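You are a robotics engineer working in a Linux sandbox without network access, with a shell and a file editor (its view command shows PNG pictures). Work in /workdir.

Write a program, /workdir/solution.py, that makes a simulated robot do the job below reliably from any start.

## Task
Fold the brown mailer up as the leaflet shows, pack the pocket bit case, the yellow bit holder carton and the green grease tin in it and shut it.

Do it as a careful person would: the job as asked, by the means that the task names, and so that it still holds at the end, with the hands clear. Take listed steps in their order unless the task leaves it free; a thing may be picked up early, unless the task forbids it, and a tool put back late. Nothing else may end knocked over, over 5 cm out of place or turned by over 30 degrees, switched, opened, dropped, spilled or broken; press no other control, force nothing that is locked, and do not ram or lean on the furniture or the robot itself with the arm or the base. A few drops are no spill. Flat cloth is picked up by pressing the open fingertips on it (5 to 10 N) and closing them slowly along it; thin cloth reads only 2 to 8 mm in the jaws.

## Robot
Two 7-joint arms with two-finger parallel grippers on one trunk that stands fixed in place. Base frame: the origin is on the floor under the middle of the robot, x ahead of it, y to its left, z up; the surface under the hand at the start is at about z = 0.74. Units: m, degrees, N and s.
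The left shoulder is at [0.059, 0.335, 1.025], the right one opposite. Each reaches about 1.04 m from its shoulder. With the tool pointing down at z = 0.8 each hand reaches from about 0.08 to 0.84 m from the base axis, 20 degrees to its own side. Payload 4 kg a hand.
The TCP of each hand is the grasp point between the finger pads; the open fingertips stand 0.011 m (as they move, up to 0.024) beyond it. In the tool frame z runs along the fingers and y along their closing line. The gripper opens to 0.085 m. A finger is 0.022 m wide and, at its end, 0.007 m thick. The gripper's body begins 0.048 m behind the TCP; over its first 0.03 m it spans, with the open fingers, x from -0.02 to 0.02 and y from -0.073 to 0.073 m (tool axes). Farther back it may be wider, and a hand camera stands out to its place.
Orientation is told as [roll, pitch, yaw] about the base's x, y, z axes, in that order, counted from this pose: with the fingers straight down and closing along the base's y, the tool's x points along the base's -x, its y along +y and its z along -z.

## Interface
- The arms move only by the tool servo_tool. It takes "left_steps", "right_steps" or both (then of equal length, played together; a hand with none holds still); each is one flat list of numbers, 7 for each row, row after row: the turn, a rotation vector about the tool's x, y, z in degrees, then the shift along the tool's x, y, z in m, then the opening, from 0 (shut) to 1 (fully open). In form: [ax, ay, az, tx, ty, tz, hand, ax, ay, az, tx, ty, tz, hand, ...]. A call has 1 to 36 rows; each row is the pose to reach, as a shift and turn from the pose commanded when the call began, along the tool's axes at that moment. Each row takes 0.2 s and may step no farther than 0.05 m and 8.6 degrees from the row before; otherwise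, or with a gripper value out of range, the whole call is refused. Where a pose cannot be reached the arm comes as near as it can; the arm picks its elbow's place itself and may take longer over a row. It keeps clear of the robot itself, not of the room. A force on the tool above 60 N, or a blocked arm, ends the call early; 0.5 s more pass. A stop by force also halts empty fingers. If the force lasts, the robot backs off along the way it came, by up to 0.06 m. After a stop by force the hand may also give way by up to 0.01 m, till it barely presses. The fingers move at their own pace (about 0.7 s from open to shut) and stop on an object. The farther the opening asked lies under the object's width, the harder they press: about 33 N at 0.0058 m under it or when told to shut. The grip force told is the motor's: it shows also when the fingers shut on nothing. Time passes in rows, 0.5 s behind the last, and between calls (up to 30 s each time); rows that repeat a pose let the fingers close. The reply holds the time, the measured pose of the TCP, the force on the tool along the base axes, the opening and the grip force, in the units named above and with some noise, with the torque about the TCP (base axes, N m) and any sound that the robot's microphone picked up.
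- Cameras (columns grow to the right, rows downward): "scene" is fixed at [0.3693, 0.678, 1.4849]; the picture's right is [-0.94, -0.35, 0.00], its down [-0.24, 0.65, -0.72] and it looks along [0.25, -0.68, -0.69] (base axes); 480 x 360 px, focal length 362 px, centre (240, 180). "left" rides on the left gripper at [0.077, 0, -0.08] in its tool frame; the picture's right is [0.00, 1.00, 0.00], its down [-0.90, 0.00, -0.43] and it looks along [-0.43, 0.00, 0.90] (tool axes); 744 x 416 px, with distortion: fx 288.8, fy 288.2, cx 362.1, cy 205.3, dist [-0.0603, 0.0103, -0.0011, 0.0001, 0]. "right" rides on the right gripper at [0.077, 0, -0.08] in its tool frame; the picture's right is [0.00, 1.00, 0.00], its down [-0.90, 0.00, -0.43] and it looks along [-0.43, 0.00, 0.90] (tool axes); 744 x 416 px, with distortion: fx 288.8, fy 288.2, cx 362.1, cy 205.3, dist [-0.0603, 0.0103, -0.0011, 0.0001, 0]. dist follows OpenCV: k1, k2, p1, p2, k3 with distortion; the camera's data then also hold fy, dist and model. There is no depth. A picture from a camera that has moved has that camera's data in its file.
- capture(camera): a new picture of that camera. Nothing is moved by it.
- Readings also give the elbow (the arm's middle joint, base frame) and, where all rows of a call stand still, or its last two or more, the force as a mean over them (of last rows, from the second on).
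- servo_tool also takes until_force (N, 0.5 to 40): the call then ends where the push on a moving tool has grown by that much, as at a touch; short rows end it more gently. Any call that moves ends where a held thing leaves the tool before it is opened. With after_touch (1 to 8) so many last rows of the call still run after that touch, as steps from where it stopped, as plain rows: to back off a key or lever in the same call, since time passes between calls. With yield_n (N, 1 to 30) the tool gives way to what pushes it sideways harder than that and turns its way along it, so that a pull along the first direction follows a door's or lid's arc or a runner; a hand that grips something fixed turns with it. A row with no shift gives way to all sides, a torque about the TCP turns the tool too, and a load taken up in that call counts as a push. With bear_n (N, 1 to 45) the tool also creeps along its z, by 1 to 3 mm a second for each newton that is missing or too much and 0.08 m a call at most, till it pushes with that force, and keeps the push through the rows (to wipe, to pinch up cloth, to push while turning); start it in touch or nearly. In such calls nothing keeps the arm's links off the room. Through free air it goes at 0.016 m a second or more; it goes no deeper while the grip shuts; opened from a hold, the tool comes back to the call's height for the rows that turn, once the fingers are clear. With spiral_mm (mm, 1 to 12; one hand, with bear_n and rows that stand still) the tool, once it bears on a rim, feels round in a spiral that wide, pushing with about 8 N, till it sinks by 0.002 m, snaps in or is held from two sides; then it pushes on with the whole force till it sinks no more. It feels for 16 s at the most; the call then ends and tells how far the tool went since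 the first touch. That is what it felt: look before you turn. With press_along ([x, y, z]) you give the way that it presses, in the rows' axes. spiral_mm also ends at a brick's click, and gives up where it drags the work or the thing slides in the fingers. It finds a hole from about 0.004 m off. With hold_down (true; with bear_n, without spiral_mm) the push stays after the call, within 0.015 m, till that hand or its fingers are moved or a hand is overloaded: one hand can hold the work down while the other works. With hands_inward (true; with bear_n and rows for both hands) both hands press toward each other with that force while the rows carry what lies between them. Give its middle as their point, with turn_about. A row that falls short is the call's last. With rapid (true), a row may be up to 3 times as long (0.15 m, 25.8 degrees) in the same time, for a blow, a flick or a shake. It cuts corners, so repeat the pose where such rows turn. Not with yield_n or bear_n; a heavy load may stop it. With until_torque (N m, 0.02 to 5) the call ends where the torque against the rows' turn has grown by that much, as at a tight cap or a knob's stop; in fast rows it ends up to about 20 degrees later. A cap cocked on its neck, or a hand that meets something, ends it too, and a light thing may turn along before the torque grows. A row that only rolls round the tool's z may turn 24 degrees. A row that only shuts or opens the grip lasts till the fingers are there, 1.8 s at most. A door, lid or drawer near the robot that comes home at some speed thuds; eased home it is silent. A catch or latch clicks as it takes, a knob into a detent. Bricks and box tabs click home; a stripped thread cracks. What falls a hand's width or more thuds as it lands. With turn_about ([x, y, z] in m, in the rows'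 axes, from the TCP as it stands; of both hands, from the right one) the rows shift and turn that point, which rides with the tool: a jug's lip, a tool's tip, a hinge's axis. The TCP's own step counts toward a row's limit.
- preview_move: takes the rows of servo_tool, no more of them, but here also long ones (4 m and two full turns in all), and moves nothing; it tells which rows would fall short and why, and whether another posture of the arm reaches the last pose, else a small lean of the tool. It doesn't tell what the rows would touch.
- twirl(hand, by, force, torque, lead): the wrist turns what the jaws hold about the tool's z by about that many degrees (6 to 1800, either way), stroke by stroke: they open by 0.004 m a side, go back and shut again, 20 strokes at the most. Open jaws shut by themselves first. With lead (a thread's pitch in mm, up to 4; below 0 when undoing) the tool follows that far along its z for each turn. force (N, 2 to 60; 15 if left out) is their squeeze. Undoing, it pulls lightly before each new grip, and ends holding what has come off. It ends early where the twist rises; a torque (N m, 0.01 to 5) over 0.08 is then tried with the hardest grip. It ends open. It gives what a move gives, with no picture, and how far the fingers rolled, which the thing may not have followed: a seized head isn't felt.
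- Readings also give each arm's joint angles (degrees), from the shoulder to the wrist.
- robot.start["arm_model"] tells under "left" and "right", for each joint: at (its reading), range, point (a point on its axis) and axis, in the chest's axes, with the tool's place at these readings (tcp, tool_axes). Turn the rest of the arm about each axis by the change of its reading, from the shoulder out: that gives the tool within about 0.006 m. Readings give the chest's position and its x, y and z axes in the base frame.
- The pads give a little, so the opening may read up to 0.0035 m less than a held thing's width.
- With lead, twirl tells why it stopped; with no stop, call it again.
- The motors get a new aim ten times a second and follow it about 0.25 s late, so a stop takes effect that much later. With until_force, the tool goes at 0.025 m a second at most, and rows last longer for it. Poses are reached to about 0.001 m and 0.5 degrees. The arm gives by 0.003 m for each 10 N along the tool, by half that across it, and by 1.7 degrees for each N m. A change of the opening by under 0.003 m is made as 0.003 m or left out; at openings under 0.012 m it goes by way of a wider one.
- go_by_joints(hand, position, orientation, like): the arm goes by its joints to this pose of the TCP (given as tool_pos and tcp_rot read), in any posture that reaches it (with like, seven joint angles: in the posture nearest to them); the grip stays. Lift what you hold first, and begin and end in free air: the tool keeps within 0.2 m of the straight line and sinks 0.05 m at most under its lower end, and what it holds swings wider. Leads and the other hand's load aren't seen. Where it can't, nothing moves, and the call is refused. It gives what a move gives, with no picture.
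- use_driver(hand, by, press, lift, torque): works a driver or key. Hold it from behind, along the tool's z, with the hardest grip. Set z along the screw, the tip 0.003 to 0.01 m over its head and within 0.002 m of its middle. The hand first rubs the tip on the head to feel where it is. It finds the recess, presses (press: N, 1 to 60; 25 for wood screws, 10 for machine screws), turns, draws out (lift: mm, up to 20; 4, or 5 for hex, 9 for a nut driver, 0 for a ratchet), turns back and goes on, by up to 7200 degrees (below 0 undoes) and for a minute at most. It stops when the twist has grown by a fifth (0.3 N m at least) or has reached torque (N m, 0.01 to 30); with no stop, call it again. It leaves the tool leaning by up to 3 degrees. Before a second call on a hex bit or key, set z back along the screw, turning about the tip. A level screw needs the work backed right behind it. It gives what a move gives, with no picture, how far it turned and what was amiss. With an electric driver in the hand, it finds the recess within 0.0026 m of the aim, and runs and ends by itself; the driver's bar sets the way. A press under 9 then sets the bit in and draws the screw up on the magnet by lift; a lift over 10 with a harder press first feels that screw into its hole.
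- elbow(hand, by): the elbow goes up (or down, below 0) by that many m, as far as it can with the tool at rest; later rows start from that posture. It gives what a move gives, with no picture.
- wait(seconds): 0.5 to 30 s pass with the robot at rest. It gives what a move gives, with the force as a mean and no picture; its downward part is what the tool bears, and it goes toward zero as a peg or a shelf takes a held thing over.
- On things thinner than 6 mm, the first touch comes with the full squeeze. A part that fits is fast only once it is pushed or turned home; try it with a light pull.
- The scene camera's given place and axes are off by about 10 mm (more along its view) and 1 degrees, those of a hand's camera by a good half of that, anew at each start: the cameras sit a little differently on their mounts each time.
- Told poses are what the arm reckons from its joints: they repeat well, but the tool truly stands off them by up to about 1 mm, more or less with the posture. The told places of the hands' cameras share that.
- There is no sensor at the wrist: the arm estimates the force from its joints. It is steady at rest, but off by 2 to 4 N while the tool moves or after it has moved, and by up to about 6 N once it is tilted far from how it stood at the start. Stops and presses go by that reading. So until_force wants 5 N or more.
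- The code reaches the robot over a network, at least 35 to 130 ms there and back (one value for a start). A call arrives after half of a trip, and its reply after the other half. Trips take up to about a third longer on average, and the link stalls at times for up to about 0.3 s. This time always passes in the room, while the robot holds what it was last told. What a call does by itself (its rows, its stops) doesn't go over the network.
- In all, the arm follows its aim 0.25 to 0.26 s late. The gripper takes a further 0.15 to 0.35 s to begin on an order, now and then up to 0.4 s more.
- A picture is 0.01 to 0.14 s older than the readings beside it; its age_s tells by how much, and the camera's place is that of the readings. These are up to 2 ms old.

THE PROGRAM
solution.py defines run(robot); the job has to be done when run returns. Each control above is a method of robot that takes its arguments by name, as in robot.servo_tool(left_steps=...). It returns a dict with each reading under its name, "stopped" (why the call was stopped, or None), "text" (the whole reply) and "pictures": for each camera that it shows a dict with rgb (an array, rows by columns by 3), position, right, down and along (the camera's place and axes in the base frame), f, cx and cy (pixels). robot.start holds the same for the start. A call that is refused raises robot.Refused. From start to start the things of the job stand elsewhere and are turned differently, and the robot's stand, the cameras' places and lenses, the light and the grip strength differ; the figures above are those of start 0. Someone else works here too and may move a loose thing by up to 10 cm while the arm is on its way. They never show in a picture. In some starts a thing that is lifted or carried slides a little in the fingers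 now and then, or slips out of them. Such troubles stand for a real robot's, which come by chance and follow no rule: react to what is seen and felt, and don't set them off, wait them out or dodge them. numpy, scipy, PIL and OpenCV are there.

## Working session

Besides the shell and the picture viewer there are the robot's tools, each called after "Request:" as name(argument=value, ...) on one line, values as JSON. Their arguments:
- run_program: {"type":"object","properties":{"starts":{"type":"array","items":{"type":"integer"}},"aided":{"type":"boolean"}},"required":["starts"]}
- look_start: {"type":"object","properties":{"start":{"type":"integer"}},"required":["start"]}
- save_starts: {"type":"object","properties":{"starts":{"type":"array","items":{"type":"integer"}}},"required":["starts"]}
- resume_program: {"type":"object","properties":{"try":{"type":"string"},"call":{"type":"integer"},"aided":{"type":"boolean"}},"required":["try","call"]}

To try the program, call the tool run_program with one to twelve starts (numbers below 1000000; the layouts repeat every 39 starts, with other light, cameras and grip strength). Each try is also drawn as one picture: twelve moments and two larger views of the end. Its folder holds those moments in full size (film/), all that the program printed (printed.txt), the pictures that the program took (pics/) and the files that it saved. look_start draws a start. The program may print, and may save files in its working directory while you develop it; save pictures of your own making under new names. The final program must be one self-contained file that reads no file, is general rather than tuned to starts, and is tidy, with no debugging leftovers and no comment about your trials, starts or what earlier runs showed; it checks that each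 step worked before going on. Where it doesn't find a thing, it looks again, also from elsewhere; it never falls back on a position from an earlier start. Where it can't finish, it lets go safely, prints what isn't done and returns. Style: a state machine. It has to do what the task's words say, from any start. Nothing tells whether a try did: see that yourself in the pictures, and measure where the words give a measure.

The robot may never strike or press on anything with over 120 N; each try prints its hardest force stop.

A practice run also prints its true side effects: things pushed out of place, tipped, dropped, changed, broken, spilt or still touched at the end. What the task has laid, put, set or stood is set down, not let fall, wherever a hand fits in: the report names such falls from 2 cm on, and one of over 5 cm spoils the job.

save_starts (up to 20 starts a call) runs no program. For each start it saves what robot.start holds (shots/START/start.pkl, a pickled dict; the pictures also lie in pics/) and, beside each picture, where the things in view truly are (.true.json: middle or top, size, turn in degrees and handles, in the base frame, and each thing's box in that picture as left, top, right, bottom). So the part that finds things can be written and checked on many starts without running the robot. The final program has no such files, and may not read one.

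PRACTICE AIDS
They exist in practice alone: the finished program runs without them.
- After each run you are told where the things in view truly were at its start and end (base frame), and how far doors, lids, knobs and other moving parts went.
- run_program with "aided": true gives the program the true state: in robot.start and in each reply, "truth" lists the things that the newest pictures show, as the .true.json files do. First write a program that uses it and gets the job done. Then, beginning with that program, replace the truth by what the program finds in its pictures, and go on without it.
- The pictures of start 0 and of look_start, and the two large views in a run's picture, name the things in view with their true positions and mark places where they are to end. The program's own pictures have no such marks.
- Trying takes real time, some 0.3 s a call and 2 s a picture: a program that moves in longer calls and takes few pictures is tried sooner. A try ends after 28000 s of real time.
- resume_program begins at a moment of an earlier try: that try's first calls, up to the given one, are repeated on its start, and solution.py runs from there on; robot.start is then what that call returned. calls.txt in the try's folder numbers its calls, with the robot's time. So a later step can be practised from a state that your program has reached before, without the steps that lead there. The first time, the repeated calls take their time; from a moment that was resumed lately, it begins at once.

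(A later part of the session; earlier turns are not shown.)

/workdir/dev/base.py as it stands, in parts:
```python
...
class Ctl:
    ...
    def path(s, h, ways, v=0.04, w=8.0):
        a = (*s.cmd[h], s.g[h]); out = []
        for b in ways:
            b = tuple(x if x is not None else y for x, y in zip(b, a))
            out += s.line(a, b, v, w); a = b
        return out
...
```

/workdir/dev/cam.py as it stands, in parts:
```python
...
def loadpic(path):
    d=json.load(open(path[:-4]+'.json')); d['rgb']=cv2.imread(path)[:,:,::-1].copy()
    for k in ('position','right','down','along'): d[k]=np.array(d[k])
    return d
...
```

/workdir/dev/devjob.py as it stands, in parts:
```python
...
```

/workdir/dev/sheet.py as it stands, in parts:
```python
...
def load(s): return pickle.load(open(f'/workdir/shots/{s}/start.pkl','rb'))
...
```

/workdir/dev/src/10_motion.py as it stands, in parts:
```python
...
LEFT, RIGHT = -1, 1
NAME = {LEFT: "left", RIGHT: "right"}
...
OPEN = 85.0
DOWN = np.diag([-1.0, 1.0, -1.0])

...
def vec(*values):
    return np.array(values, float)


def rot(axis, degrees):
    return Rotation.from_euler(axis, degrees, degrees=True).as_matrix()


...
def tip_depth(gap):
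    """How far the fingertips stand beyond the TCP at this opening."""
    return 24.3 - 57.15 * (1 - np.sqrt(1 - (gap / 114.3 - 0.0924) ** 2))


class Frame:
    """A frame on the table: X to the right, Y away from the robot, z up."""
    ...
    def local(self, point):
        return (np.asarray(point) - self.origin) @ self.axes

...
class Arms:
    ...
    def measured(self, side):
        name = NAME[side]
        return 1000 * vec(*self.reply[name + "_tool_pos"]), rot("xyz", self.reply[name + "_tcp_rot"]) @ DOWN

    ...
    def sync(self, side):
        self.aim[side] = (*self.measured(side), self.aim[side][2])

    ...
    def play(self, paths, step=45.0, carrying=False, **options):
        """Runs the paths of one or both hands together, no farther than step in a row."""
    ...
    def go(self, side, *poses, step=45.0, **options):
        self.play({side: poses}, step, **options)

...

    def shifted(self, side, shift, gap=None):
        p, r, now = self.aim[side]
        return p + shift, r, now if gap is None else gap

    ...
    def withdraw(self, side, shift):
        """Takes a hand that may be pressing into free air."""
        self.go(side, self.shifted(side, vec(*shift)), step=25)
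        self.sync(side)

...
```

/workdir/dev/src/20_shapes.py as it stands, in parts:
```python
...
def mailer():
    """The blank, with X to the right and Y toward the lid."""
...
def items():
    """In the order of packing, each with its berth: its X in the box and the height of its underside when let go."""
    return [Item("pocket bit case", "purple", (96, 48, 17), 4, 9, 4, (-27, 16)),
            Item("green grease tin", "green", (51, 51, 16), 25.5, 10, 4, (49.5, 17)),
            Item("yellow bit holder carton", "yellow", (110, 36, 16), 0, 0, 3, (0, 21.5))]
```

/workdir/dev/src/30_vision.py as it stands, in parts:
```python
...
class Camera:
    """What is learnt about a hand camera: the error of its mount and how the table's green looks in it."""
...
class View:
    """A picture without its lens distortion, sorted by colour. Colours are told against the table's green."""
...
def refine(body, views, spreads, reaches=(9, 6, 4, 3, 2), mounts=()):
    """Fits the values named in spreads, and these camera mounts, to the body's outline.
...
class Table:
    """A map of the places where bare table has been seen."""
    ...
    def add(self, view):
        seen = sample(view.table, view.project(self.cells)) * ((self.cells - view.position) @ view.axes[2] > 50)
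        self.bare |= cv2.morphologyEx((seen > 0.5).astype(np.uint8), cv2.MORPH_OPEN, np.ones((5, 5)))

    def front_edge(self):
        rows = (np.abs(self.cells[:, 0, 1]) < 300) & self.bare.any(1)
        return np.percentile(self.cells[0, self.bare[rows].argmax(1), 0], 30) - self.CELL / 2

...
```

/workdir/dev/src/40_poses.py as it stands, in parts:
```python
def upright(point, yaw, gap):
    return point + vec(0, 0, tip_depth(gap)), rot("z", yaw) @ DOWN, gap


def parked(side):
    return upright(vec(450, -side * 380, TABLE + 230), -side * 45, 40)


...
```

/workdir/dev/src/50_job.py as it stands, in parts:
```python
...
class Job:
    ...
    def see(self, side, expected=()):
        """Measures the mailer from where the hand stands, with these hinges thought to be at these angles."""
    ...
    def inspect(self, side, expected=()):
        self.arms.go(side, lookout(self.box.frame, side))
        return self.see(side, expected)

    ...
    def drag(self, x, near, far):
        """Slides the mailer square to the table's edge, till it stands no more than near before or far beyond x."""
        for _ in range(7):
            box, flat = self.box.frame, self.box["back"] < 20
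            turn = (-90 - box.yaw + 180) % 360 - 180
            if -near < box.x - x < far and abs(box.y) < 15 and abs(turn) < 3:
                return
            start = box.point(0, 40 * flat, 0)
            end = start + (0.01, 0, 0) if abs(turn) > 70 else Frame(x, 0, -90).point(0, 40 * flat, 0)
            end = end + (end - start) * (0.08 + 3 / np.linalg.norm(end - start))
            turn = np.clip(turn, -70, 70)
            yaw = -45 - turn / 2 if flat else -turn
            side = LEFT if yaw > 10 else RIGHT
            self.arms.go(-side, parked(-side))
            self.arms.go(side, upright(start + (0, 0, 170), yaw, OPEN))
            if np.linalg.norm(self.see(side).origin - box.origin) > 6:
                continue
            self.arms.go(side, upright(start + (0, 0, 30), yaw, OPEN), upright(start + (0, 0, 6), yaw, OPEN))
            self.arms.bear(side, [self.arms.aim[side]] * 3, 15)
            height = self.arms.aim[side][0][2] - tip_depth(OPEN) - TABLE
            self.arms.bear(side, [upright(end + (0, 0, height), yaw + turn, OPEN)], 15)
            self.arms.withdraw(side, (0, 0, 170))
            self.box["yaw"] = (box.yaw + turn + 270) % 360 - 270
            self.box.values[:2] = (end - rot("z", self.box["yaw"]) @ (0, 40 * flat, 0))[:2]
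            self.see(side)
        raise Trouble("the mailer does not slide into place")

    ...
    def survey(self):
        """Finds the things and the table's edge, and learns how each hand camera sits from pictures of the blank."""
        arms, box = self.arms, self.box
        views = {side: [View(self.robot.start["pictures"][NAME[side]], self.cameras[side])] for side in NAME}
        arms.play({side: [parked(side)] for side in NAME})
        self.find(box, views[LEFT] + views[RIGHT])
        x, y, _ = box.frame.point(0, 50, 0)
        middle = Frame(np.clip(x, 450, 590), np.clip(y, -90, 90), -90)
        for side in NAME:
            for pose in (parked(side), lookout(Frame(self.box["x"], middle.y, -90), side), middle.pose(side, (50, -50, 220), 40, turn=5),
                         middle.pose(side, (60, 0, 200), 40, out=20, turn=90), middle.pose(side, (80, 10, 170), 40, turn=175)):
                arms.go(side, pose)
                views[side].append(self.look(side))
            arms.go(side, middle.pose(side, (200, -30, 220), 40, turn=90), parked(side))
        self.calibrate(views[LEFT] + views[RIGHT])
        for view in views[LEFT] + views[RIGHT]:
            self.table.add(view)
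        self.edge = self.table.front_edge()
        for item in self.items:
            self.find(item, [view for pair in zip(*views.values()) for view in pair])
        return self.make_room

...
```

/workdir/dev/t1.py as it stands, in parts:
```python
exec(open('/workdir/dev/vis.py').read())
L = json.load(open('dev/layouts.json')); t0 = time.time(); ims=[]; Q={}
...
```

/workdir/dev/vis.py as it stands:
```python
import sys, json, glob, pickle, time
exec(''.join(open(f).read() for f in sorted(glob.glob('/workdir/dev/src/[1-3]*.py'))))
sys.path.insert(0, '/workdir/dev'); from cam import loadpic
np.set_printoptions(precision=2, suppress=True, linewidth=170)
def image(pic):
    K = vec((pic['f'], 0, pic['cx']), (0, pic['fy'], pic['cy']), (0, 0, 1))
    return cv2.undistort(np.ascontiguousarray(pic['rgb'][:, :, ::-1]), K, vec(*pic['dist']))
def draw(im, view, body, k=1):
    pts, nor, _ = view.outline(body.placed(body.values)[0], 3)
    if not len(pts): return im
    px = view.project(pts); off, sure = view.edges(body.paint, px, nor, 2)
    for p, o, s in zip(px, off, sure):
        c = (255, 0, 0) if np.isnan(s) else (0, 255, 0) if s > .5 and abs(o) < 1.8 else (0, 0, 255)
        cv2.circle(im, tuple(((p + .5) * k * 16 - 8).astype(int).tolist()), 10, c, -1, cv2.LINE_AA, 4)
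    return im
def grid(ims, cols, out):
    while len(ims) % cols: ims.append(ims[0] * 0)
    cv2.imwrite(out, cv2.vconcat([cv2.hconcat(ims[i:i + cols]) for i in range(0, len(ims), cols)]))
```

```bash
        arms.play({LEFT: [box.pose(LEFT, (160, 220, 100), 0, out=72, turn=90)], RIGHT: [box.pose(RIGHT, (0, -102, z), OPEN) for z in (40, 6)]})
        arms.go(RIGHT, box.pose(RIGHT, (0, -102, 3 - 0.42 * (91 + self.edge - box.x)), OPEN), step=5)
        arms.go(LEFT, under_lid(box, 19, 130), under_lid(box, 19))
        arms.go(RIGHT, box.pose(RIGHT, (0, -102, 0), OPEN), step=5)
        floor = [box.pose(RIGHT, (-10, -15, z), OPEN, back=-15, spot=(11, 0)) for z in (50, 20, 4)]
        arms.go(RIGHT, box.pose(RIGHT, (0, -102, 50), OPEN), *floor[:2])
        arms.go(RIGHT, floor[2], step=5)
        arms.press(RIGHT, 30)
        arms.arc(LEFT, lambda angle: under_lid(box, angle), 20, 102)
        arms.arc(LEFT, lambda angle: under_lid(box, angle), 102, 32)
        arms.go(LEFT, under_lid(box, 32, 140))
        self.slide(self.edge + 88)
        self.inspect(RIGHT, {"back": 46})
        require(self.box["back"] > 30, "the back wall has not come up")
        return self.crease_back_wall

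    def crease_back_wall(self):
        """Folds the back wall far over, so that it springs back to nearly upright."""
        arms, box = self.arms, self.box.frame
        start = self.box["back"] - 16
        flap = [box.pose(RIGHT, (180, 5, z), 80, out=35, turn=90, spot=(-11, 0)) for z in (70, 7)]
        arms.play({RIGHT: flap, LEFT: [under_lid(box, start, 140), under_lid(box, start)]})
        arms.press(RIGHT, 40)
        arms.arc(LEFT, lambda angle: under_lid(box, angle), start, 146)
        arms.wait(9)
        arms.arc(LEFT, lambda angle: under_lid(box, angle), 146, 62)
        arms.go(LEFT, under_lid(box, 62, 170), under_lid(box, 62, 220), lookout(box, LEFT))
        arms.withdraw(RIGHT, (0, 0, 80))
        self.inspect(RIGHT, {"back": 76})
        require(self.box["back"] > 64, "the back wall does not stay up")
        return self.fold_front_wall

    def fold_front_wall(self):
        """Folds the front wall, which overhangs the table's edge, far over."""
        arms = self.arms
        if not 68 < self.box["x"] - self.edge < 91 or abs(self.box["yaw"] + 90) > 5:
            self.drag(self.edge + 82, 12, 8)
        box = self.box.frame
        start = max(self.box["front"] - 15, 0)
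        floor = [box.pose(RIGHT, (x, y, z), OPEN, back=-10, spot=(11, 0)) for x, y, z in ((160, -10, 110), (45, 16, 90), (45, 16, 7))]
        arms.play({RIGHT: floor, LEFT: [lookout(box, LEFT), box.pose(LEFT, (140, -120, 100), 0, back=-10)]})
        arms.press(RIGHT, 40)
        position, axes, _ = under_front(box, start)
        arms.go(LEFT, *[(position + box.axes @ shift, axes, 0) for shift in ((0, -20, 70), (0, -20, 0), (0, -10, 0))])
        arms.arc(LEFT, lambda angle: under_front(box, angle), start, 167)
        arms.wait(9)
        arms.arc(LEFT, lambda angle: under_front(box, angle), 167, 75)
        arms.go(LEFT, arms.shifted(LEFT, vec(0, 0, 70)), lookout(box, LEFT))
        self.slide(self.workplace())
        self.box["back"] -= 3
        self.inspect(RIGHT, {"front": 93, ("front ear", RIGHT): -35, ("front ear", LEFT): -35})
        require(self.box["front"] > 85, "the front wall does not stay up")
        return self.fold_ears

    def fold_ears(self):
        arms = self.arms
        for side, (ear, end) in itertools.product(NAME, (("back ear", 1), ("front ear", -1))):
            if self.box[ear, side] < 60:
                self.hold(-side, "front")
                box = self.inspect(side)
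                start = -22 if end > 0 else -50
                arms.go(side, box.pose(side, (190, end * 20, 90), 0, out=45), box.pose(side, (180, 80 if end > 0 else -105, 40), 0, out=45))
                arms.arc(side, lambda angle: behind_ear(box, side, end, angle), start, 150, by=10)
                arms.wait(2)
                arms.arc(side, lambda angle: behind_ear(box, side, end, angle), 150, 55, by=12)
                arms.go(side, arms.shifted(side, box.axes @ (side * 50, 0, 50)))
                self.inspect(side, {(ear, side): 80})
                require(self.box[ear, side] > 60, f"the {NAME[side]} {ear} does not stay in")
        return self.lift_flaps

    def lift_flaps(self):
        """Rubs the end of each side flap off the table with a finger pad, so that a fingertip fits under it."""
        arms = self.arms
        for side in (RIGHT, LEFT):
            if self.box["inner", side] < 14:
                self.hold(-side, "front")
                box = self.inspect(side)

                def pad(x, z, out=12):
                    return box.pose(side, (x, -24, z), OPEN, out=out, spot=(0, OPEN / 2))

                arms.go(side, pad(227, 50), pad(227, 8))
                arms.go(side, pad(226, -0.5), pad(214, -0.5), pad(212, 10), pad(207, 20, 16), pad(199, 30, 24), step=3.5)
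                arms.go(side, pad(187, 42, 32), pad(180, 48, 36), step=6)
                arms.go(side, pad(215, 45, 30), pad(235, 80, 30))
                self.inspect(side, {("inner", side): 24})
                require(self.box["inner", side] >= 14, f"the {NAME[side]} side flap has not come off the table")
        return self.lock_side_walls

    def lock_side_walls(self):
        """Stands each outer wall up, rolls its inner wall over the ears and presses the tab into its slot."""
        arms = self.arms
        for side in (RIGHT, LEFT):
            if side not in self.locked:
                self.hold(-side, "side" if self.locked else "lid")
                box = self.inspect(side)

                def finger(x, z, gap=22, out=46):
                    return box.pose(side, (x, -14, z), gap, out=out, spot=(0, -gap / 2))

                def astride(z, gap):
                    return box.pose(side, (94.9, -14, z), gap)

                arms.go(side, box.pose(side, (290, -14, 90), 0, out=30), finger(240, 30, 0), finger(235, 8, 0), finger(205, 8, 0))
                arms.go(side, finger(185, 25, 0), finger(172, 40, 0), finger(155, 55, 10), finger(130, 70), finger(105, 76), step=10)
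                arms.go(side, finger(92, 77), finger(83, 70, 22, 35), finger(79, 60, 22, 18), finger(79.5, 50, 21, 4), finger(80, 42, 21, 0), step=3)
                arms.wait(2)
                clicks = arms.clicks
                arms.go(side, finger(80, 21, 21, 0), step=4)
                arms.go(side, *[finger(100.5 - gap, 21, gap, 0) for gap in (19, 17, 15, 13)], *[astride(21, 0)] * 6)
                for _ in range(6):
                    if arms.gap(side) > 10.5:
                        arms.wait(0.5)
                arms.grip(side, 30)
                arms.go(side, astride(75, 30), *[astride(75, 0)] * 4, astride(64, 0))
                arms.press(side, 18)
                arms.withdraw(side, (0, 0, 30))
                arms.go(side, box.pose(side, (130, -45, 120), 0, out=15))
                locked = {(part, side): angle for part, angle in LOCKED.items()}
                for hinge, angle in {**locked, "front": 89.3, "back": 89.3}.items():
                    self.box[hinge] = angle
                self.inspect(side, {("outer", side): LOCKED["outer"]})
                require(arms.clicks > clicks and self.box["outer", side] > 84, f"the {NAME[side]} side wall has not locked")
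                self.slack.update(dict.fromkeys((*locked, "front", "back"), 0.3))
                self.locked.append(side)
        return self.pack

    def pack(self):
        """Lays the case and the tin side by side on the floor and the carton on both."""
        arms = self.arms
        for item in self.items:
            if item not in self.packed:
                for side in NAME:
                    self.release(side)
                side = self.pick(item)
                box, gap = self.inspect(-side), item.width - item.squeeze
                depth = item.height - GRIP_DEPTH

                def over(x, y, z):
                    return box.pose(side, (side * x, y, z + depth), gap, back=-4, turn=90)

                x, z = item.berth
                y = box.local(item.frame.origin)[1]
                self.carry(over(side * max(245, side * box.local(item.frame.origin)[0]), y, 30), over(side * 245, -45, 30), over(side * 200, -45, 76))
                self.carry(over(x, -45, 76), over(x, -17, 76))
                arms.go(side, over(x, -7, 66), over(x, -7, 42), step=8, carrying=True)
                arms.go(side, over(x, -7, z), step=5, carrying=True)
                self.unload(item.width + 4, (0, 0, 50), box.axes @ (0, -25, 75))
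                item.values[:] = *box.point(x, -7, 0)[:2], z - 13 if z < 20 else 19.8, box.yaw, 0, 0
                require(self.measure(item, side, {"x": 5, "y": 5, "z": 1, "yaw": 5}), f"the {item.name} does not lie in the box")
                self.packed.append(item)
                arms.go(side, box.pose(side, (190, -50, 130), 40, out=10, turn=80))
                self.inspect(side)
        return self.fold_tuck

    def fold_tuck(self):
        arms, side = self.arms, RIGHT
        self.hold(-side, "side")
        box = self.inspect(side)
        start = self.box["tuck"]
        arms.go(side, box.pose(side, (220, 0, 200), 50, out=35, turn=160), box.pose(side, (200, 30, 210), 50, out=45, turn=270),
                on_tuck(box, side, start, 50, 110), on_tuck(box, side, start, 50))
        arms.go(side, *[on_tuck(box, side, start, 0)] * 4)
        arms.arc(side, lambda angle: on_tuck(box, side, angle, 0), start, 112)
        arms.wait(4)
        arms.arc(side, lambda angle: on_tuck(box, side, angle, 0), 112, 62, by=8)
        arms.grip(side, 30)
        arms.go(side, on_tuck(box, side, 62, 30, 110), box.pose(side, (220, 20, 200), 0, out=45, turn=200))
        self.inspect(side, {"tuck": 63})
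        require(self.box["tuck"] > 45, "the tuck flap does not stay bent")
        return self.fold_wings

    def fold_wings(self):
        """Pinches each wing flat onto the lid, so that it springs back to square."""
        arms = self.arms
        for side in (RIGHT, LEFT):
            if self.box["wing", side] < 87:
                self.hold(-side, "side")
                box = self.inspect(side)
                arms.go(side, box.pose(side, (220, 60, 170), 0, out=55, turn=90), at_wing(box, side, 200, 30, 0), at_wing(box, side, 170, 30, 0))
                arms.arc(side, lambda angle: behind_wing(box, side, angle), -25, 145, by=8)
                arms.go(side, at_wing(box, side, 54, -12, 20), *[at_wing(box, side, 54, -1.4, 0)] * 5)
                arms.go(side, at_wing(box, side, 54, -12, 20), *[behind_wing(box, side, angle) for angle in (145, 145, 130, 115, 100, 85, 70)],
                        at_wing(box, side, 190, -35, 45))
                self.inspect(side, {("wing", side): 94})
                require(self.box["wing", side] >= 87, f"the {NAME[side]} wing does not stay bent")
        return self.shut_lid

    def shut_lid(self):
        """Brings the lid down with wings and tuck flap inside, while the left hand presses on its wall."""
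        arms = self.arms
        for side in NAME:
            self.release(side)
        box = self.inspect(LEFT)
        arms.go(LEFT, *[box.pose(LEFT, (66.3 + 0.6 * z, 0, z), 70, out=22, turn=turn) for z, turn in ((230, 90), (230, 180), (230, 270), (63, 270))])
        arms.press(LEFT, 25)
        box = self.inspect(RIGHT)
        above = [box.pose(RIGHT, (40, 23, z), 50, turn=90, spot=(0, 25)) for z in (215, 185, 150)]
        arms.go(RIGHT, box.pose(RIGHT, (190, 10, 230), 50, out=30, turn=90), *above[:2])
        arms.go(RIGHT, above[2], astride_tuck(box, RIGHT, 2), step=6)
        arms.arc(RIGHT, lambda angle: astride_tuck(box, RIGHT, angle), 2, 68, by=2.3)
        arms.go(RIGHT, over_lid(box, RIGHT, 69, -15))
        arms.arc(RIGHT, lambda angle: over_lid(box, RIGHT, angle), 70, 88, by=2)
        arms.press(RIGHT, 15)
        arms.withdraw(RIGHT, (0, 0, 70))
        arms.go(RIGHT, lookout(box, RIGHT))
        arms.withdraw(LEFT, (0, 0, 70))
        arms.go(LEFT, box.pose(LEFT, (200, 0, 200), 40, out=25, turn=160), lookout(box, LEFT))
        arms.wait(3)
        self.box["tuck"] = self.box["wing", LEFT] = self.box["wing", RIGHT] = 90
        self.inspect(RIGHT, {"lid": 90})
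        require(self.box["lid"] > 86, "the lid does not stay shut")
        return None


E
sed -i 's/^import re$/import itertools\nimport re/' dev/src/10_motion.py
python3 - <<'E'
s=open('/workdir/dev/src/20_shapes.py').read()
s=s.replace('paint_from, berth):','paint_from, squeeze, berth):').replace('self.round, self.berth = self.length == self.width, berth','self.round, self.squeeze, self.berth = self.length == self.width, squeeze, berth')
s=s.replace('4, 9, (-27, 16))','4, 9, 4, (-27, 16))').replace('25.5, 10, (49.5, 16))','25.5, 10, 4, (49.5, 17))').replace('0, 0, (0, 21.5))','0, 0, 3, (0, 21.5))')
open('/workdir/dev/src/20_shapes.py','w').write(s)
s=open('/workdir/dev/src/50_job.py').read()
s=s.replace('''middle = (inward + 90 + side * 90) % 360 - 180 - side * 90 + 90 if lean else -90''','''middle = (inward + 270) % 360 - 270 if lean else -90''')
open('/workdir/dev/src/50_job.py','w').write(s)
E
cat > dev/devjob.py <<'E'
import pickle, time, traceback, sys
SHORT = {'front wall': 'front', 'back wall': 'back', 'lid': 'lid', 'tuck flap': 'tuck'}
for _s, _n in NAME.items():
    SHORT.update({f'{_n} {a}': (b, _s) for a, b in (('front ear', 'front ear'), ('back ear', 'back ear'), ('outer wall', 'outer'), ('wall top', 'top'), ('inner wall', 'inner'), ('lid wing', 'wing'))})
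def short(k): return k[0].upper() if isinstance(k, str) else NAME[k[1]][0] + ''.join(w[0] for w in k[0].split())
EDGES = [(589, 17, 450), (518, -30, 400), (545, 2, 400), (600, 86, 450), (613, 48, 400), (537, 25, 400), (540, 36, 400), (528, -25, 400), (487, 11, 400), (596, 27, 450), (559, 102, 450), (566, -179, 400), (591, 38, 450), (550, 40, 450), (552, -58, 450), (477, -59, 350), (507, -52, 400), (561, -5, 450), (565, -1, 400), (612, 33, 450), (522, 84, 400), (560, -155, 400), (541, -7, 400), (567, -32, 400), (568, 92, 450), (436, 14, 300), (500, 30, 400), (382, -81, 300), (601, 41, 450), (500, -129, 400), (564, -47, 400), (616, 98, 450), (519, 31, 400), (539, 1, 400), (572, -107, 400), (584, 40, 400), (531, 46, 400), (566, -29, 450), (582, 8, 450)]
def things(reply):
    t = reply.get('truth', [])
    if isinstance(t, dict): t = t.get('things', t)
    return {x['name']: x for x in t}
class Tap:
    """Wraps the robot: counts calls, keeps truth, logs."""
    def __init__(s, robot):
        s.r, s.start, s.Refused, s.known, s.fresh, s.calls, s.n = robot, robot.start, robot.Refused, things(robot.start), {}, [], 0
    def __getattr__(s, name):
        def call(**k):
            rep = getattr(s.r, name)(**k); s.fresh = things(rep); s.known.update(s.fresh)
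            if name == 'capture': s.pic = rep['pictures'][k['camera']]
            else:
                s.n += 1; fr = sys._getframe(1); where = []
                while fr:
                    if isinstance(fr.f_locals.get('self'), Job): where.append(f'{fr.f_code.co_name}:{fr.f_lineno}')
                    fr = fr.f_back
                s.calls.append(dict(n=s.n, where=where[::-1], hands=[h for h in ('left', 'right') if h + '_steps' in k], known=dict(s.known), fresh=list(s.fresh), reply={a: b for a, b in rep.items() if a not in ('pictures', 'truth')}))
            return rep
        return call
class DevJob(Job):
    TRUTH = True
    def __init__(self, robot):
        super().__init__(Tap(robot)); self.looks = []; self.out = open('log.txt', 'w')
    def say(self, *a): print(*a, file=self.out, flush=True)
    def look(self, side):
        v = super().look(side); t = self.robot
        self.looks.append(dict(side=side, n=t.n, pic={k: x for k, x in t.pic.items() if k != 'rgb'}, png=cv2.imencode('.png', np.ascontiguousarray(t.pic['rgb'][:, :, ::-1]))[1], known=dict(t.known), fresh=list(t.fresh), by=sys._getframe(1).f_code.co_name,
                               state=self.state.__name__, box=self.box.values.copy(), items=[i.values.copy() for i in self.items], slack=dict(self.slack), mount=self.cameras[side].mount.copy(), green=self.cameras[side].green))
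        return v
    def true_box(self):
        k, b = self.robot.known, mailer(); m = k['brown mailer']; b.values[:] = self.box.values
        b['x'], b['y'], b['yaw'] = 1000 * m['centre'][0], 1000 * m['centre'][1], (m['yaw'] + 270) % 360 - 270
        for n, key in SHORT.items():
            if 'brown mailer ' + n in k: b[key] = k['brown mailer ' + n]['now']
        return b
    def see(self, side, expected=()):
        ok = True
        try: super().see(side, expected)
        except Trouble:
            ok = False
            if not self.TRUTH: raise
        finally:
            self.looks[-1].update(expected=dict(expected), seen=self.box.values.copy())
            if self.robot.known:
                t = self.true_box(); e = self.box.values - t.values
                self.say(f"#{len(self.looks) - 1} n{self.robot.n} {self.state.__name__} {NAME[side][0]} {'' if ok else 'LOST'} at {t['x']:.0f} {t['y']:.0f} {t['yaw']:.0f} err {e[0]:.1f} {e[1]:.1f} {e[3]:.1f} |", *[f'{short(k)}{t[k]:.0f}{d:+.0f}' for k, d in zip(t.keys[6:], e[6:]) if k in dict(expected) or abs(d) > 4])
        if self.TRUTH: self.box.values[:] = t.values
        return self.box.frame
    def item_error(self, item, tag):
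        m = self.robot.known.get(item.name)
        if not m: return
        c = item.values[:3] + (0, 0, TABLE + item.height / 2) - 1000 * vec(*m['centre'])
        self.say(f"#{len(self.looks) - 1} n{self.robot.n} {tag} {item.paint} at {(1000 * vec(*m['centre']) - (0, 0, TABLE)).round()} tilt {m['tilt']} err {c.round(1)} {0 if item.round else (item['yaw'] - m['yaw'] + 90) % 180 - 90:.1f} pitch {item['pitch']:.1f} {'' if item.name in self.robot.fresh else 'stale'}")
    def find(self, body, views):
        super().find(body, views)
        if body is not self.box: self.item_error(body, 'find')
    def measure(self, item, side, spreads):
        r = super().measure(item, side, spreads); self.item_error(item, f'measure {r}')
        return r or self.TRUTH
    def calibrate(self, views):
        super().calibrate(views); self.say('mounts', *[c.mount.round(1) for c in self.cameras.values()])
        if self.robot.known: self.say('calib err', (self.box.values - self.true_box().values)[[0, 1, 3]].round(1))
    def snapshot(self):
        return dict(n=self.robot.n, state=self.state.__name__, box=self.box.values.tolist(), items=[i.values.tolist() for i in self.items], edge=float(self.edge or 0), holds=dict(self.holds), locked=list(self.locked), packed=len(self.packed), slack=dict(self.slack),
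                    cams={s: (c.mount.tolist(), tuple(map(float, c.green or ()))) for s, c in self.cameras.items()}, aim={s: (a[0].tolist(), a[1].tolist(), float(a[2])) for s, a in self.arms.aim.items()})
    def restore(self, d):
        self.box.values[:] = d['box']; self.edge, self.holds, self.locked, self.slack = d['edge'], d['holds'], d['locked'], d['slack']; self.packed = self.items[:d['packed']]
        for i, v in zip(self.items, d['items']): i.values[:] = v
        for s, (m, g) in d['cams'].items(): self.cameras[s].mount[:] = m; self.cameras[s].green = g
        self.arms.aim = {s: (vec(*a[0]), vec(*a[1]), a[2]) for s, a in d['aim'].items()}; self.robot.n = d['n']
        return getattr(self, d['state'])
RESUME, STOP = None, None
def run(robot):
    job = DevJob(robot); job.state = job.restore(RESUME) if RESUME else job.survey; snaps = []; t0 = time.process_time()
    try:
        while job.state and job.state.__name__ != STOP:
            snaps.append(job.snapshot()); job.say('==', job.state.__name__, 'n', job.robot.n, 't', job.arms.reply['t'], 'edge', job.edge)
            job.state = job.state()
        print('DONE')
    except Exception as e:
        tb = traceback.extract_tb(e.__traceback__)
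        print('FAIL', job.state.__name__, 'n', job.robot.n, repr(e)[:300], [f'{f.name}:{f.lineno}' for f in tb[1:]])
    finally:
        if job.state: snaps.append(job.snapshot())
        pickle.dump(dict(looks=job.looks, calls=job.robot.calls, snaps=snaps), open('log.pkl', 'wb')); print('cpu', round(time.process_time() - t0))
E
cat > dev/mk.sh <<'E'
#!/bin/bash
# usage: dev/mk.sh [extra python lines]   (development build)
cd /workdir; cat dev/src/[1-5]*.py dev/devjob.py > solution.py; for l in "$@"; do echo "$l" >> solution.py; done; python3 -m py_compile solution.py && wc -l solution.py
E
dev/mk.sh
```

```text
1123 solution.py
```

Request:
run_program(starts=[3], aided=true)

```text
start 3: the program ran to its end; ended at 10 s after 8 calls; force stops 0; side effects: none; picture: runs/035_start3/film.png
truly, at the start (base frame, m): brown mailer middle [0.6, 0.086, 0.741], turned -82.0 degrees; pocket bit case middle [0.603, 0.362, 0.748], turned -171.0 degrees; brown mailer inside top [0.604, 0.087, 0.743], turned -82.0 degrees; yellow bit holder carton middle [0.787, -0.091, 0.748], turned 10.0 degrees; green grease tin middle [0.511, -0.199, 0.748], turned -178.0 degrees; brown mailer right inner wall middle [0.625, -0.104, 0.741], turned to -0.0 degrees (shut 90.0, open 0.0); brown mailer right front ear middle [0.537, -0.041, 0.741], turned to -0.0 degrees (shut 90.0, open 0.0); brown mailer left inner wall middle [0.574, 0.276, 0.741], turned to -0.0 degrees (shut 90.0, open 0.0); brown mailer right wall top middle [0.621, -0.072, 0.741], turned to -0.0 degrees (shut 90.0, open 0.0); brown mailer left wall top middle [0.578, 0.244, 0.741], turned to -0.0 degrees (shut 90.0, open 0.0); brown mailer right outer wall middle [0.617, -0.04, 0.741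], turned to -0.0 degrees (shut 90.0, open 0.0); brown mailer left outer wall middle [0.583, 0.212, 0.741], turned to -0.0 degrees (shut 90.0, open 0.0); brown mailer left front ear middle [0.506, 0.192, 0.741], turned to -0.0 degrees (shut 90.0, open 0.0); brown mailer left back ear middle [0.662, 0.213, 0.741], turned to 0.0 degrees (shut 90.0, open 0.0); brown mailer right back ear middle [0.694, -0.02, 0.741], turned to 0.0 degrees (shut 90.0, open 0.0); brown mailer front wall middle [0.52, 0.075, 0.741], turned to 0.0 degrees (shut 90.0, open 0.0)
truly, at the end (base frame, m): brown mailer middle [0.6, 0.086, 0.741], turned -82.0 degrees; pocket bit case middle [0.603, 0.362, 0.748], turned -171.0 degrees; brown mailer inside top [0.604, 0.087, 0.743], turned -82.0 degrees; yellow bit holder carton middle [0.787, -0.091, 0.748], turned 10.0 degrees; green grease tin middle [0.511, -0.199, 0.748], turned -178.0 degrees; brown mailer left front ear middle [0.506, 0.192, 0.741], turned to -0.0 degrees (shut 90.0, open 0.0); brown mailer front wall middle [0.52, 0.075, 0.741], turned to 0.0 degrees (shut 90.0, open 0.0); brown mailer left outer wall middle [0.583, 0.212, 0.741], turned to -0.0 degrees (shut 90.0, open 0.0); brown mailer left wall top middle [0.578, 0.244, 0.741], turned to -0.0 degrees (shut 90.0, open 0.0); brown mailer left back ear middle [0.662, 0.213, 0.741], turned to 0.0 degrees (shut 90.0, open 0.0); brown mailer left inner wall middle [0.574, 0.276, 0.741], turned to -0.0 degrees (shut 90.0, open 0.0); brown mailer back wall middle [0.68, 0.097, 0.741], turned to -0.0 degrees (shut 90.0, open 0.0); orange stubby screwdriver middle [0.579, -0.455, 0.753], turned 7.0 degrees; brown mailer right front ear middle [0.537, -0.041, 0.741], turned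 to -0.0 degrees (shut 90.0, open 0.0); brown mailer right outer wall middle [0.617, -0.04, 0.741], turned to -0.0 degrees (shut 90.0, open 0.0); brown mailer left lid wing middle [0.744, 0.214, 0.741], turned to 0.0 degrees (shut 90.0, open 0.0)
truly, parts that move: brown mailer right inner wall turns from 90 (shut) to 0 (open) degrees: -0 at the start, -0 to -0 on the way, -0 at the end; brown mailer right front ear turns from 90 (shut) to 0 (open) degrees: -0 at the start, -0 to -0 on the way, -0 at the end; brown mailer left inner wall turns from 90 (shut) to 0 (open) degrees: -0 at the start, -0 to -0 on the way, -0 at the end; brown mailer right wall top turns from 90 (shut) to 0 (open) degrees: -0 at the start, -0 to -0 on the way, -0 at the end; brown mailer left wall top turns from 90 (shut) to 0 (open) degrees: -0 at the start, -0 to -0 on the way, -0 at the end; brown mailer right outer wall turns from 90 (shut) to 0 (open) degrees: -0 at the start, -0 to -0 on the way, -0 at the end; brown mailer left outer wall turns from 90 (shut) to 0 (open) degrees: -0 at the start, -0 to -0 on the way, -0 at the end; brown mailer left front ear turns from 90 (shut) to 0 (open) degrees: -0 at the start, -0 to -0 on the way, -0 at the end
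FAIL survey n 5 Trouble('left hand out of reach, approached as far as the arm can: row 3 (row 3: joint 6, 7 at its end (1 is at the shoulder); short by 0.003 m and 4.0 degrees)') ['survey:767', 'go:127', 'play:124']
cpu 1
```

```bash
cd /workdir && cat > dev/calls.py <<'E'
import sys,pickle,glob,numpy as np
sys.path.insert(0,'/workdir/dev')
exec(open('/workdir/dev/vis.py').read())
exec(open('/workdir/dev/devjob.py').read().split('EDGES')[0])
run=glob.glob(f'/workdir/runs/{int(sys.argv[1]):03d}_*')[0]; L=pickle.load(open(run+'/log.pkl','rb'))
lo,hi=int(sys.argv[2]),int(sys.argv[3]); mode=sys.argv[4] if len(sys.argv)>4 else ''
last={}
for c in L['calls']:
    r=c['reply']; k=c['known']; m=k.get('brown mailer'); f=Frame(m['centre'][0]*1000,m['centre'][1]*1000,m['yaw']) if m else Frame(0,0,0)
    ang={short(v):round(k['brown mailer '+n]['now']) for n,v in SHORT.items() if 'brown mailer '+n in k}
    ch=' '.join(f'{a}{v}' for a,v in ang.items() if abs(v-last.get(a,0))>1); last.update({a:v for a,v in ang.items() if abs(v-last.get(a,0))>1})
    if not lo<=c['n']<=hi: continue
    s=f"{c['n']} t{r['t']:.0f} {[w for w in c['where']][-1]} "
    for h in c['hands']:
        R=rot('xyz',r[h+'_tcp_rot'])@DOWN; g=min(85,1000*r[h+'_width']); tip=f.local(1000*vec(*r[h+'_tool_pos'])+R[:,2]*tip_depth(g))
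        s+=f"{h[0]}{tip.round().astype(int).tolist()} g{g:.1f} F{(vec(*r[h+'_force'])@f.axes).round().astype(int).tolist()} "
        if 'j' in mode: s+=f"q{np.round(r[h+'_joint angles']).astype(int).tolist()} e{r[h+'_elbow'][2]:.2f} "
    if m: s+=f"m {f.x:.0f} {f.y:.0f} {f.yaw:.0f} t{m['tilt']} {ch}"
    for l in r['text'].split('\n'):
        if 'heard' in l or 'reach' in l or 'stopped' in l: s+=' !'+l[:110]
    print(s.replace(', ',' '))
E
python3 dev/calls.py 35 0 10 j
```

```text
1 t2 survey:760 l[-312 -107 230] g40.6 F[0 -2 -1] q[47 37 90 101 -38 81 -175] e1.35 r[441 -214 230] g40.6 F[0 0 -1] q[-36 19 -38 99 12 67 130] e1.42 m 600 86 -82 t0 
2 t4 survey:767 l[-312 -107 230] g40.6 F[0 -2 -2] q[47 37 90 101 -38 81 -175] e1.35 m 600 86 -82 t0 
3 t6 survey:767 l[-221 -18 185] g40.6 F[0 -2 0] q[11 50 60 86 -67 104 -173] e1.29 m 600 86 -82 t0 
4 t8 survey:767 l[-59 -52 221] g40.6 F[0 -2 -3] q[57 46 73 77 -43 87 -173] e1.31 m 600 86 -82 t0 
5 t10 survey:767 l[-61 -42 214] g40.6 F[2 -1 -2] q[53 69 109 75 -76 117 -175] e1.17 m 600 86 -82 t0  !left hand out of reach approached as far as the arm can: row 3 (row 3: joint 6 7 at its end (1 is at the sho
```

```bash
cd /workdir && python3 - <<'E'
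import pickle,numpy as np,sys
for i in range(39):
    s=pickle.load(open(f'shots/{i}/start.pkl','rb'))
    print(i,*[f"{np.round(np.array(s[h+'_tool_pos'])*1000).astype(int).tolist()} {round(s[h+'_tcp_rot'][2])} {np.round(s[h+'_joint angles']).astype(int).tolist()}".replace(', ',' ') for h in ('left','right')],s['chest position'] if abs(s['chest position'][2]-1.0248)>.001 else '')
print(s['arm_model']['left']['range'])
L=pickle.load(open('runs/032_start22/log.pkl','rb'))
for l in L[:3]+L[-3:]: print(l['tag'],l['q'])
E
```

```text
0 [508 194 986] 0 [-12 32 -48 85 24 73 142] [502 -300 1014] 0 [-34 32 -61 87 28 78 150] 
1 [451 90 1074] 0 [17 22 -22 76 8 84 142] [472 -269 1012] 0 [-38 39 -81 91 39 84 133] 
2 [519 161 1006] 0 [3 29 -28 79 14 76 149] [545 -310 986] 0 [-31 40 -61 82 35 79 149] 
3 [547 348 1008] 0 [23 29 42 81 -20 77 -161] [516 -171 981] 0 [-8 34 -47 83 25 74 140] 
4 [478 259 1066] 0 [-12 18 -30 83 9 81 162] [482 -250 1032] 0 [-33 37 -77 86 36 85 136] 
5 [489 238 1042] 0 [-3 20 -22 84 7 77 161] [522 -254 976] 0 [-23 35 -54 86 29 74 145] 
6 [424 179 1062] 0 [2 14 -26 89 6 78 151] [501 -212 1040] 0 [-18 30 -55 81 24 82 144] 
7 [523 150 1019] 0 [-3 33 -42 75 22 80 142] [468 -276 1019] 0 [-40 39 -83 92 39 84 134] 
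8 [504 204 1015] 0 [-8 27 -37 83 16 75 150] [476 -263 1019] 0 [-36 39 -80 90 38 84 134] 
9 [498 216 987] 0 [-12 28 -41 88 19 71 148] [502 -209 990] 0 [-19 34 -57 87 29 75 139] 
10 [528 362 982] 0 [-39 38 -62 85 34 77 155] [527 -132 1025] 0 [2 33 -37 72 20 81 142] 
11 [375 31 1019] 0 [25 21 -26 88 9 73 128] [455 -432 1082] 0 [27 18 58 86 -15 84 -149] 
12 [491 234 1033] 0 [-19 26 -48 85 19 78 150] [493 -228 987] 0 [-18 29 -48 90 22 71 146] 
13 [511 184 985] 0 [-4 30 -35 84 17 71 147] [482 -251 1054] 0 [-33 34 -75 84 33 87 139] 
14 [515 176 1029] 0 [-3 28 -35 78 16 79 148] [505 -357 1037] 0 [38 29 66 86 -27 82 -150] 
15 [537 86 1013] 0 [12 36 -29 67 17 81 141] [445 -312 1041] 0 [-49 38 -90 93 38 88 137] 
16 [452 86 1078] 0 [18 22 -22 74 8 85 141] [464 -282 1058] 0 [-41 34 -82 87 34 88 139] 
17 [496 222 979] 0 [-14 28 -43 90 20 69 148] [500 -213 982] 0 [-17 32 -50 88 25 72 143] 
18 [523 148 1019] 0 [5 30 -28 75 14 78 148] [480 -255 1053] 0 [-34 34 -76 84 33 87 139] 
19 [499 215 1048] 0 [-17 28 -52 80 22 82 146] [430 -164 1081] 0 [-5 17 -40 84 11 83 145] 
20 [482 251 994] 0 [-23 27 -50 92 22 72 149] [506 -200 1038] 0 [-18 32 -58 79 27 83 140] 
21 [376 -1 979] 0 [52 23 8 90 -4 67 137] [533 -531 1001] 0 [-2 32 37 76 -19 78 -141] 
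22 [530 122 1016] 0 [4 34 -36 72 19 80 142] [473 -268 1076] 0 [-36 31 -76 82 30 89 142] 
23 [525 142 1023] 0 [6 30 -28 74 14 79 147] [557 -287 984] 0 [-27 42 -62 79 36 80 146] 
24 [476 262 1030] 0 [-31 28 -62 88 25 79 147] [509 -191 1032] 0 [-13 31 -50 79 24 81 143] 
25 [446 111 1043] 0 [7 23 -34 83 13 78 139] [418 -194 1076] 0 [-18 16 -51 89 12 81 147] 
26 [509 188 1017] 0 [-8 30 -42 81 20 77 145] [491 -233 1022] 0 [-26 32 -63 86 29 80 141] 
27 [538 69 1081] 0 [18 35 -22 54 12 93 144] [468 -276 1077] 0 [-39 32 -78 83 31 89 142] 
28 [487 241 1072] 0 [-21 25 -51 80 19 84 151] [516 -172 1026] 0 [-6 31 -43 77 21 80 144] 
29 [532 108 992] 0 [8 35 -31 73 17 77 142] [454 -299 1045] 0 [-46 37 -87 91 37 88 137] 
30 [453 78 1068] 0 [19 23 -22 75 8 84 140] [503 -279 980] 0 [-29 33 -58 90 29 73 147] 
31 [475 264 1002] 0 [-30 29 -60 92 26 74 146] [512 -182 999] 0 [-10 32 -47 82 23 76 142] 
32 [498 220 1034] 0 [-12 25 -40 83 16 78 151] [486 -244 1076] 0 [-29 31 -70 79 29 89 142] 
33 [519 160 990] 0 [-4 33 -40 80 21 75 142] [476 -262 1044] 0 [-36 36 -78 86 35 86 138] 
34 [532 112 981] 0 [8 35 -30 75 17 75 142] [490 -329 1018] 0 [-41 32 -66 88 30 79 152] 
35 [519 162 989] 0 [-6 34 -45 81 24 75 140] [489 -238 1015] 0 [-26 32 -62 87 28 78 142] 
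36 [511 185 980] 0 [-10 32 -45 85 23 72 142] [504 -202 982] 0 [-15 32 -50 87 25 72 142] 
37 [450 95 1056] 0 [16 22 -22 79 8 81 142] [469 -274 1075] 0 [-38 32 -78 83 31 89 142] 
38 [524 144 991] 0 [4 32 -30 78 16 74 145] [494 -225 976] 0 [-23 34 -59 90 30 73 139] 
[[-175.0, 175.0], [-126.0, 126.0], [-175.0, 175.0], [2.0, 145.0], [-175.0, 175.0], [-117.0, 117.0], [-175.0, 175.0]]
roll {-1: [-36.8, 73.4, -62.6, 93.0, -2.2, 37.9, 98.0], 1: [-3.1, 56.9, -59.5, 94.3, 54.6, 61.8, 105.2]}
roll {-1: [-36.8, 73.4, -62.6, 92.9, -2.2, 38.0, 97.9], 1: [-2.3, 58.8, -57.8, 94.8, 56.2, 59.8, 104.1]}
pinch {-1: [-36.8, 73.5, -62.6, 92.9, -2.2, 37.9, 98.0], 1: [-2.8, 58.3, -57.6, 95.4, 56.4, 59.7, 104.1]}
side held {-1: [23.0, 40.2, -21.5, 123.6, 105.3, 31.4, 44.9], 1: [21.0, 43.8, -30.7, 121.6, 100.4, 41.2, 44.7]}
tuck held {-1: [23.0, 40.7, -21.7, 123.8, 107.2, 32.4, 42.9], 1: [-42.2, 86.0, -75.6, 96.0, -5.8, 34.4, 101.2]}
fail {-1: [22.8, 41.0, -22.3, 123.8, 108.5, 32.3, 41.6], 1: [-50.5, 122.1, -94.7, 107.2, 51.2, 28.6, 175.4]}
```

```bash
cd /workdir && python3 - <<'E'
s=open('dev/src/10_motion.py').read()
s=s.replace('''    def shifted(''','''    def jump(self, side, pose):
        """Goes to a pose by the joints, into the posture from which all the folds can be reached."""
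        position, axes, _ = pose
        self.reply = self.robot.go_by_joints(hand=NAME[side], position=(position / 1000).tolist(), like=POSTURE,
                                             orientation=Rotation.from_matrix(axes @ DOWN).as_euler("xyz", degrees=True).tolist())
        self.sync(side)
        self.go(side, pose)

    def shifted(''')
s=s.replace('''DOWN = np''','''POSTURE = [-36, 19, -38, 99, 12, 67, 130]
DOWN = np''')
open('dev/src/10_motion.py','w').write(s)
s=open('dev/src/50_job.py').read()
s=s.replace('''        arms.play({side: [parked(side)] for side in NAME})
        self.find''','''        for side in NAME:
            arms.jump(side, parked(side))
        self.find''')
open('dev/src/50_job.py','w').write(s)
E
dev/mk.sh
```

```text
1133 solution.py
```

Request:
run_program(starts=[3], aided=true)

```text
start 3: the program ran to its end; ended at 99 s after 56 calls; force stops 0; side effects: none; picture: runs/036_start3/film.png
truly, at the start (base frame, m): brown mailer middle [0.6, 0.086, 0.741], turned -82.0 degrees; pocket bit case middle [0.603, 0.362, 0.748], turned -171.0 degrees; brown mailer inside top [0.604, 0.087, 0.743], turned -82.0 degrees; yellow bit holder carton middle [0.787, -0.091, 0.748], turned 10.0 degrees; green grease tin middle [0.511, -0.199, 0.748], turned -178.0 degrees; brown mailer right inner wall middle [0.625, -0.104, 0.741], turned to -0.0 degrees (shut 90.0, open 0.0); brown mailer right front ear middle [0.537, -0.041, 0.741], turned to -0.0 degrees (shut 90.0, open 0.0); brown mailer left inner wall middle [0.574, 0.276, 0.741], turned to -0.0 degrees (shut 90.0, open 0.0); brown mailer right wall top middle [0.621, -0.072, 0.741], turned to -0.0 degrees (shut 90.0, open 0.0); brown mailer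 left wall top middle [0.578, 0.244, 0.741], turned to -0.0 degrees (shut 90.0, open 0.0); brown mailer right outer wall middle [0.617, -0.04, 0.741], turned to -0.0 degrees (shut 90.0, open 0.0); brown mailer left outer wall middle [0.583, 0.212, 0.741], turned to -0.0 degrees (shut 90.0, open 0.0); brown mailer left front ear middle [0.506, 0.192, 0.741], turned to -0.0 degrees (shut 90.0, open 0.0); brown mailer left back ear middle [0.662, 0.213, 0.741], turned to 0.0 degrees (shut 90.0, open 0.0); brown mailer right back ear middle [0.694, -0.02, 0.741], turned to 0.0 degrees (shut 90.0, open 0.0); brown mailer front wall middle [0.52, 0.075, 0.741], turned to 0.0 degrees (shut 90.0, open 0.0)
truly, at the end (base frame, m): brown mailer middle [0.6, 0.086, 0.741], turned -82.0 degrees; pocket bit case middle [0.603, 0.362, 0.748], turned -171.0 degrees; brown mailer inside top [0.604, 0.087, 0.743], turned -82.0 degrees; yellow bit holder carton middle [0.734, -0.224, 0.748], turned 11.0 degrees; green grease tin middle [0.616, -0.27, 0.748], turned -178.0 degrees; brown mailer back wall middle [0.68, 0.097, 0.741], turned to -0.0 degrees (shut 90.0, open 0.0); brown mailer front wall middle [0.52, 0.075, 0.741], turned to 0.0 degrees (shut 90.0, open 0.0); brown mailer right back ear middle [0.694, -0.02, 0.741], turned to 0.0 degrees (shut 90.0, open 0.0); brown mailer right outer wall middle [0.617, -0.04, 0.741], turned to -0.0 degrees (shut 90.0, open 0.0); brown mailer lid middle [0.758, 0.107, 0.741], turned to -0.0 degrees (shut 90.0, open 0.0); brown mailer left back ear middle [0.662, 0.213, 0.741], turned to 0.0 degrees (shut 90.0, open 0.0); brown mailer left outer wall middle [0.583, 0.212, 0.741], turned to -0.0 degrees (shut 90.0, open 0.0); brown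 mailer right wall top middle [0.621, -0.072, 0.741], turned to -0.0 degrees (shut 90.0, open 0.0); brown mailer right front ear middle [0.537, -0.041, 0.741], turned to -0.0 degrees (shut 90.0, open 0.0); brown mailer right lid wing middle [0.772, 0.0, 0.741], turned to 0.0 degrees (shut 90.0, open 0.0); brown mailer left front ear middle [0.506, 0.192, 0.741], turned to -0.0 degrees (shut 90.0, open 0.0)
truly, parts that move: brown mailer right inner wall turns from 90 (shut) to 0 (open) degrees: -0 at the start, -0 to -0 on the way, -0 at the end; brown mailer right front ear turns from 90 (shut) to 0 (open) degrees: -0 at the start, -0 to -0 on the way, -0 at the end; brown mailer left inner wall turns from 90 (shut) to 0 (open) degrees: -0 at the start, -0 to -0 on the way, -0 at the end; brown mailer right wall top turns from 90 (shut) to 0 (open) degrees: -0 at the start, -0 to -0 on the way, -0 at the end; brown mailer left wall top turns from 90 (shut) to 0 (open) degrees: -0 at the start, -0 to -0 on the way, -0 at the end; brown mailer right outer wall turns from 90 (shut) to 0 (open) degrees: -0 at the start, -0 to -0 on the way, -0 at the end; brown mailer left outer wall turns from 90 (shut) to 0 (open) degrees: -0 at the start, -0 to -0 on the way, -0 at the end; brown mailer left front ear turns from 90 (shut) to 0 (open) degrees: -0 at the start, -0 to -0 on the way, -0 at the end
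FAIL lift_back_wall n 40 Trouble('right hand out of reach, approached as far as the arm can: row 12 (row 12: joint 4 at its end (1 is at the shoulder); short by 0.01 m and 0.0 degrees)') ['lift_back_wall:825', 'drag:678', 'go:128', 'play:125']
cpu 2
```

```bash
cd /workdir && cat $(ls -d runs/* | tail -1)/log.txt
```

```text
== survey n 0 t 0.0 edge None
mounts [ 4.3  3.5 -7.9 -0.3  0.1  0. ] [ 0.1 -3.1 -3.6  0.  -0.2  0.7]
calib err [-1.  -1.3 -0.4]
#9 n16 find purple at [603. 362.   8.] tilt 0 err [-1.1 -0.6  0.5] -0.3 pitch 0.0 
#9 n16 find green at [ 511. -199.    8.] tilt 0 err [-0.5 -2.1  0. ] 0.0 pitch -0.0 
#9 n16 find yellow at [787. -91.   8.] tilt 0 err [ 1.5 -1.9  0. ] 1.0 pitch 0.0 
== make_room n 16 t 52.3 edge 455.0
#10 n19 find green at [ 511. -199.    8.] tilt 0 err [-1.3 -1.4  0. ] 0.0 pitch -0.0 
#11 n22 measure True green at [ 509. -199.   34.] tilt 0 err [-1.4 -1.9 -0.7] 0.0 pitch -0.7 
#12 n23 measure True green at [ 617. -271.   33.] tilt 0 err [-1.3 -2.  -0.6] 0.0 pitch -0.7 
#13 n30 find yellow at [787. -91.   8.] tilt 0 err [-1.7 -0.8  0. ] 0.6 pitch 0.0 
#14 n33 measure True yellow at [787. -90.  35.] tilt 0 err [-0.9 -1.4 -1.4] -0.1 pitch 0.3 
#15 n34 measure True yellow at [ 735. -223.   34.] tilt 0 err [-1.9 -1.3 -2.2] -0.2 pitch 1.3 
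== lift_back_wall n 38 t 94.7 edge 455.0
```

```bash
cd /workdir && python3 - <<'E'
s=open('dev/src/50_job.py').read()
s=s.replace('''            yaw = -45 - turn / 2 if flat else -turn
            side = LEFT if yaw > 10 else RIGHT
''','''            side = LEFT if (start[1] > 0 if flat else turn < 0) else RIGHT
            yaw = -side * 50 - turn / 2 if flat else -turn
''')
s=s.replace('''            self.arms.withdraw(side, (0, 0, 170))
''','''            self.arms.withdraw(side, (0, 0, 60 if flat else 220))
''')
s=s.replace('''(0, 40 * flat, 0))[:2]
            self.see(side)''','''(0, 40 * flat, 0))[:2]
            self.inspect(side)''')
s=s.replace('''upright(start + (0, 0, 170), yaw, OPEN))''','''upright(start + (0, 0, 150 if flat else 220), yaw, OPEN))''')
s=s.replace("self.edge = self.table.front_edge()","self.edge = self.table.front_edge() - 5")
open('dev/src/50_job.py','w').write(s)
E
dev/mk.sh; python3 - <<'E'
exec(open('/workdir/dev/vis.py').read())
L=json.load(open('/workdir/dev/layouts.json')); E=[]
for i in range(39):
    l=L[str(i)]; t=Table()
    for c in ('left','right'):
        v=View(loadpic(f'/workdir/shots/{i}/pics/000_{c}.png'),Camera()); m=mailer(); m['x'],m['y'],m['yaw']=1000*l['m'][0],1000*l['m'][1],l['m'][2]; refine(m,[v],{'yaw':0.3},(14,9,6,4,3,2),mounts=[v.mount]); t.add(v)
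    E.append(round(t.front_edge()))
print(E)
E
```

```text
1133 solution.py
[455, 407, 405, 455, 405, 405, 407, 405, 405, 457, 457, 407, 455, 457, 457, 355, 407, 457, 405, 457, 405, 407, 407, 405, 457, 305, 407, 317, 457, 405, 407, 457, 405, 405, 405, 405, 405, 457, 455]
```

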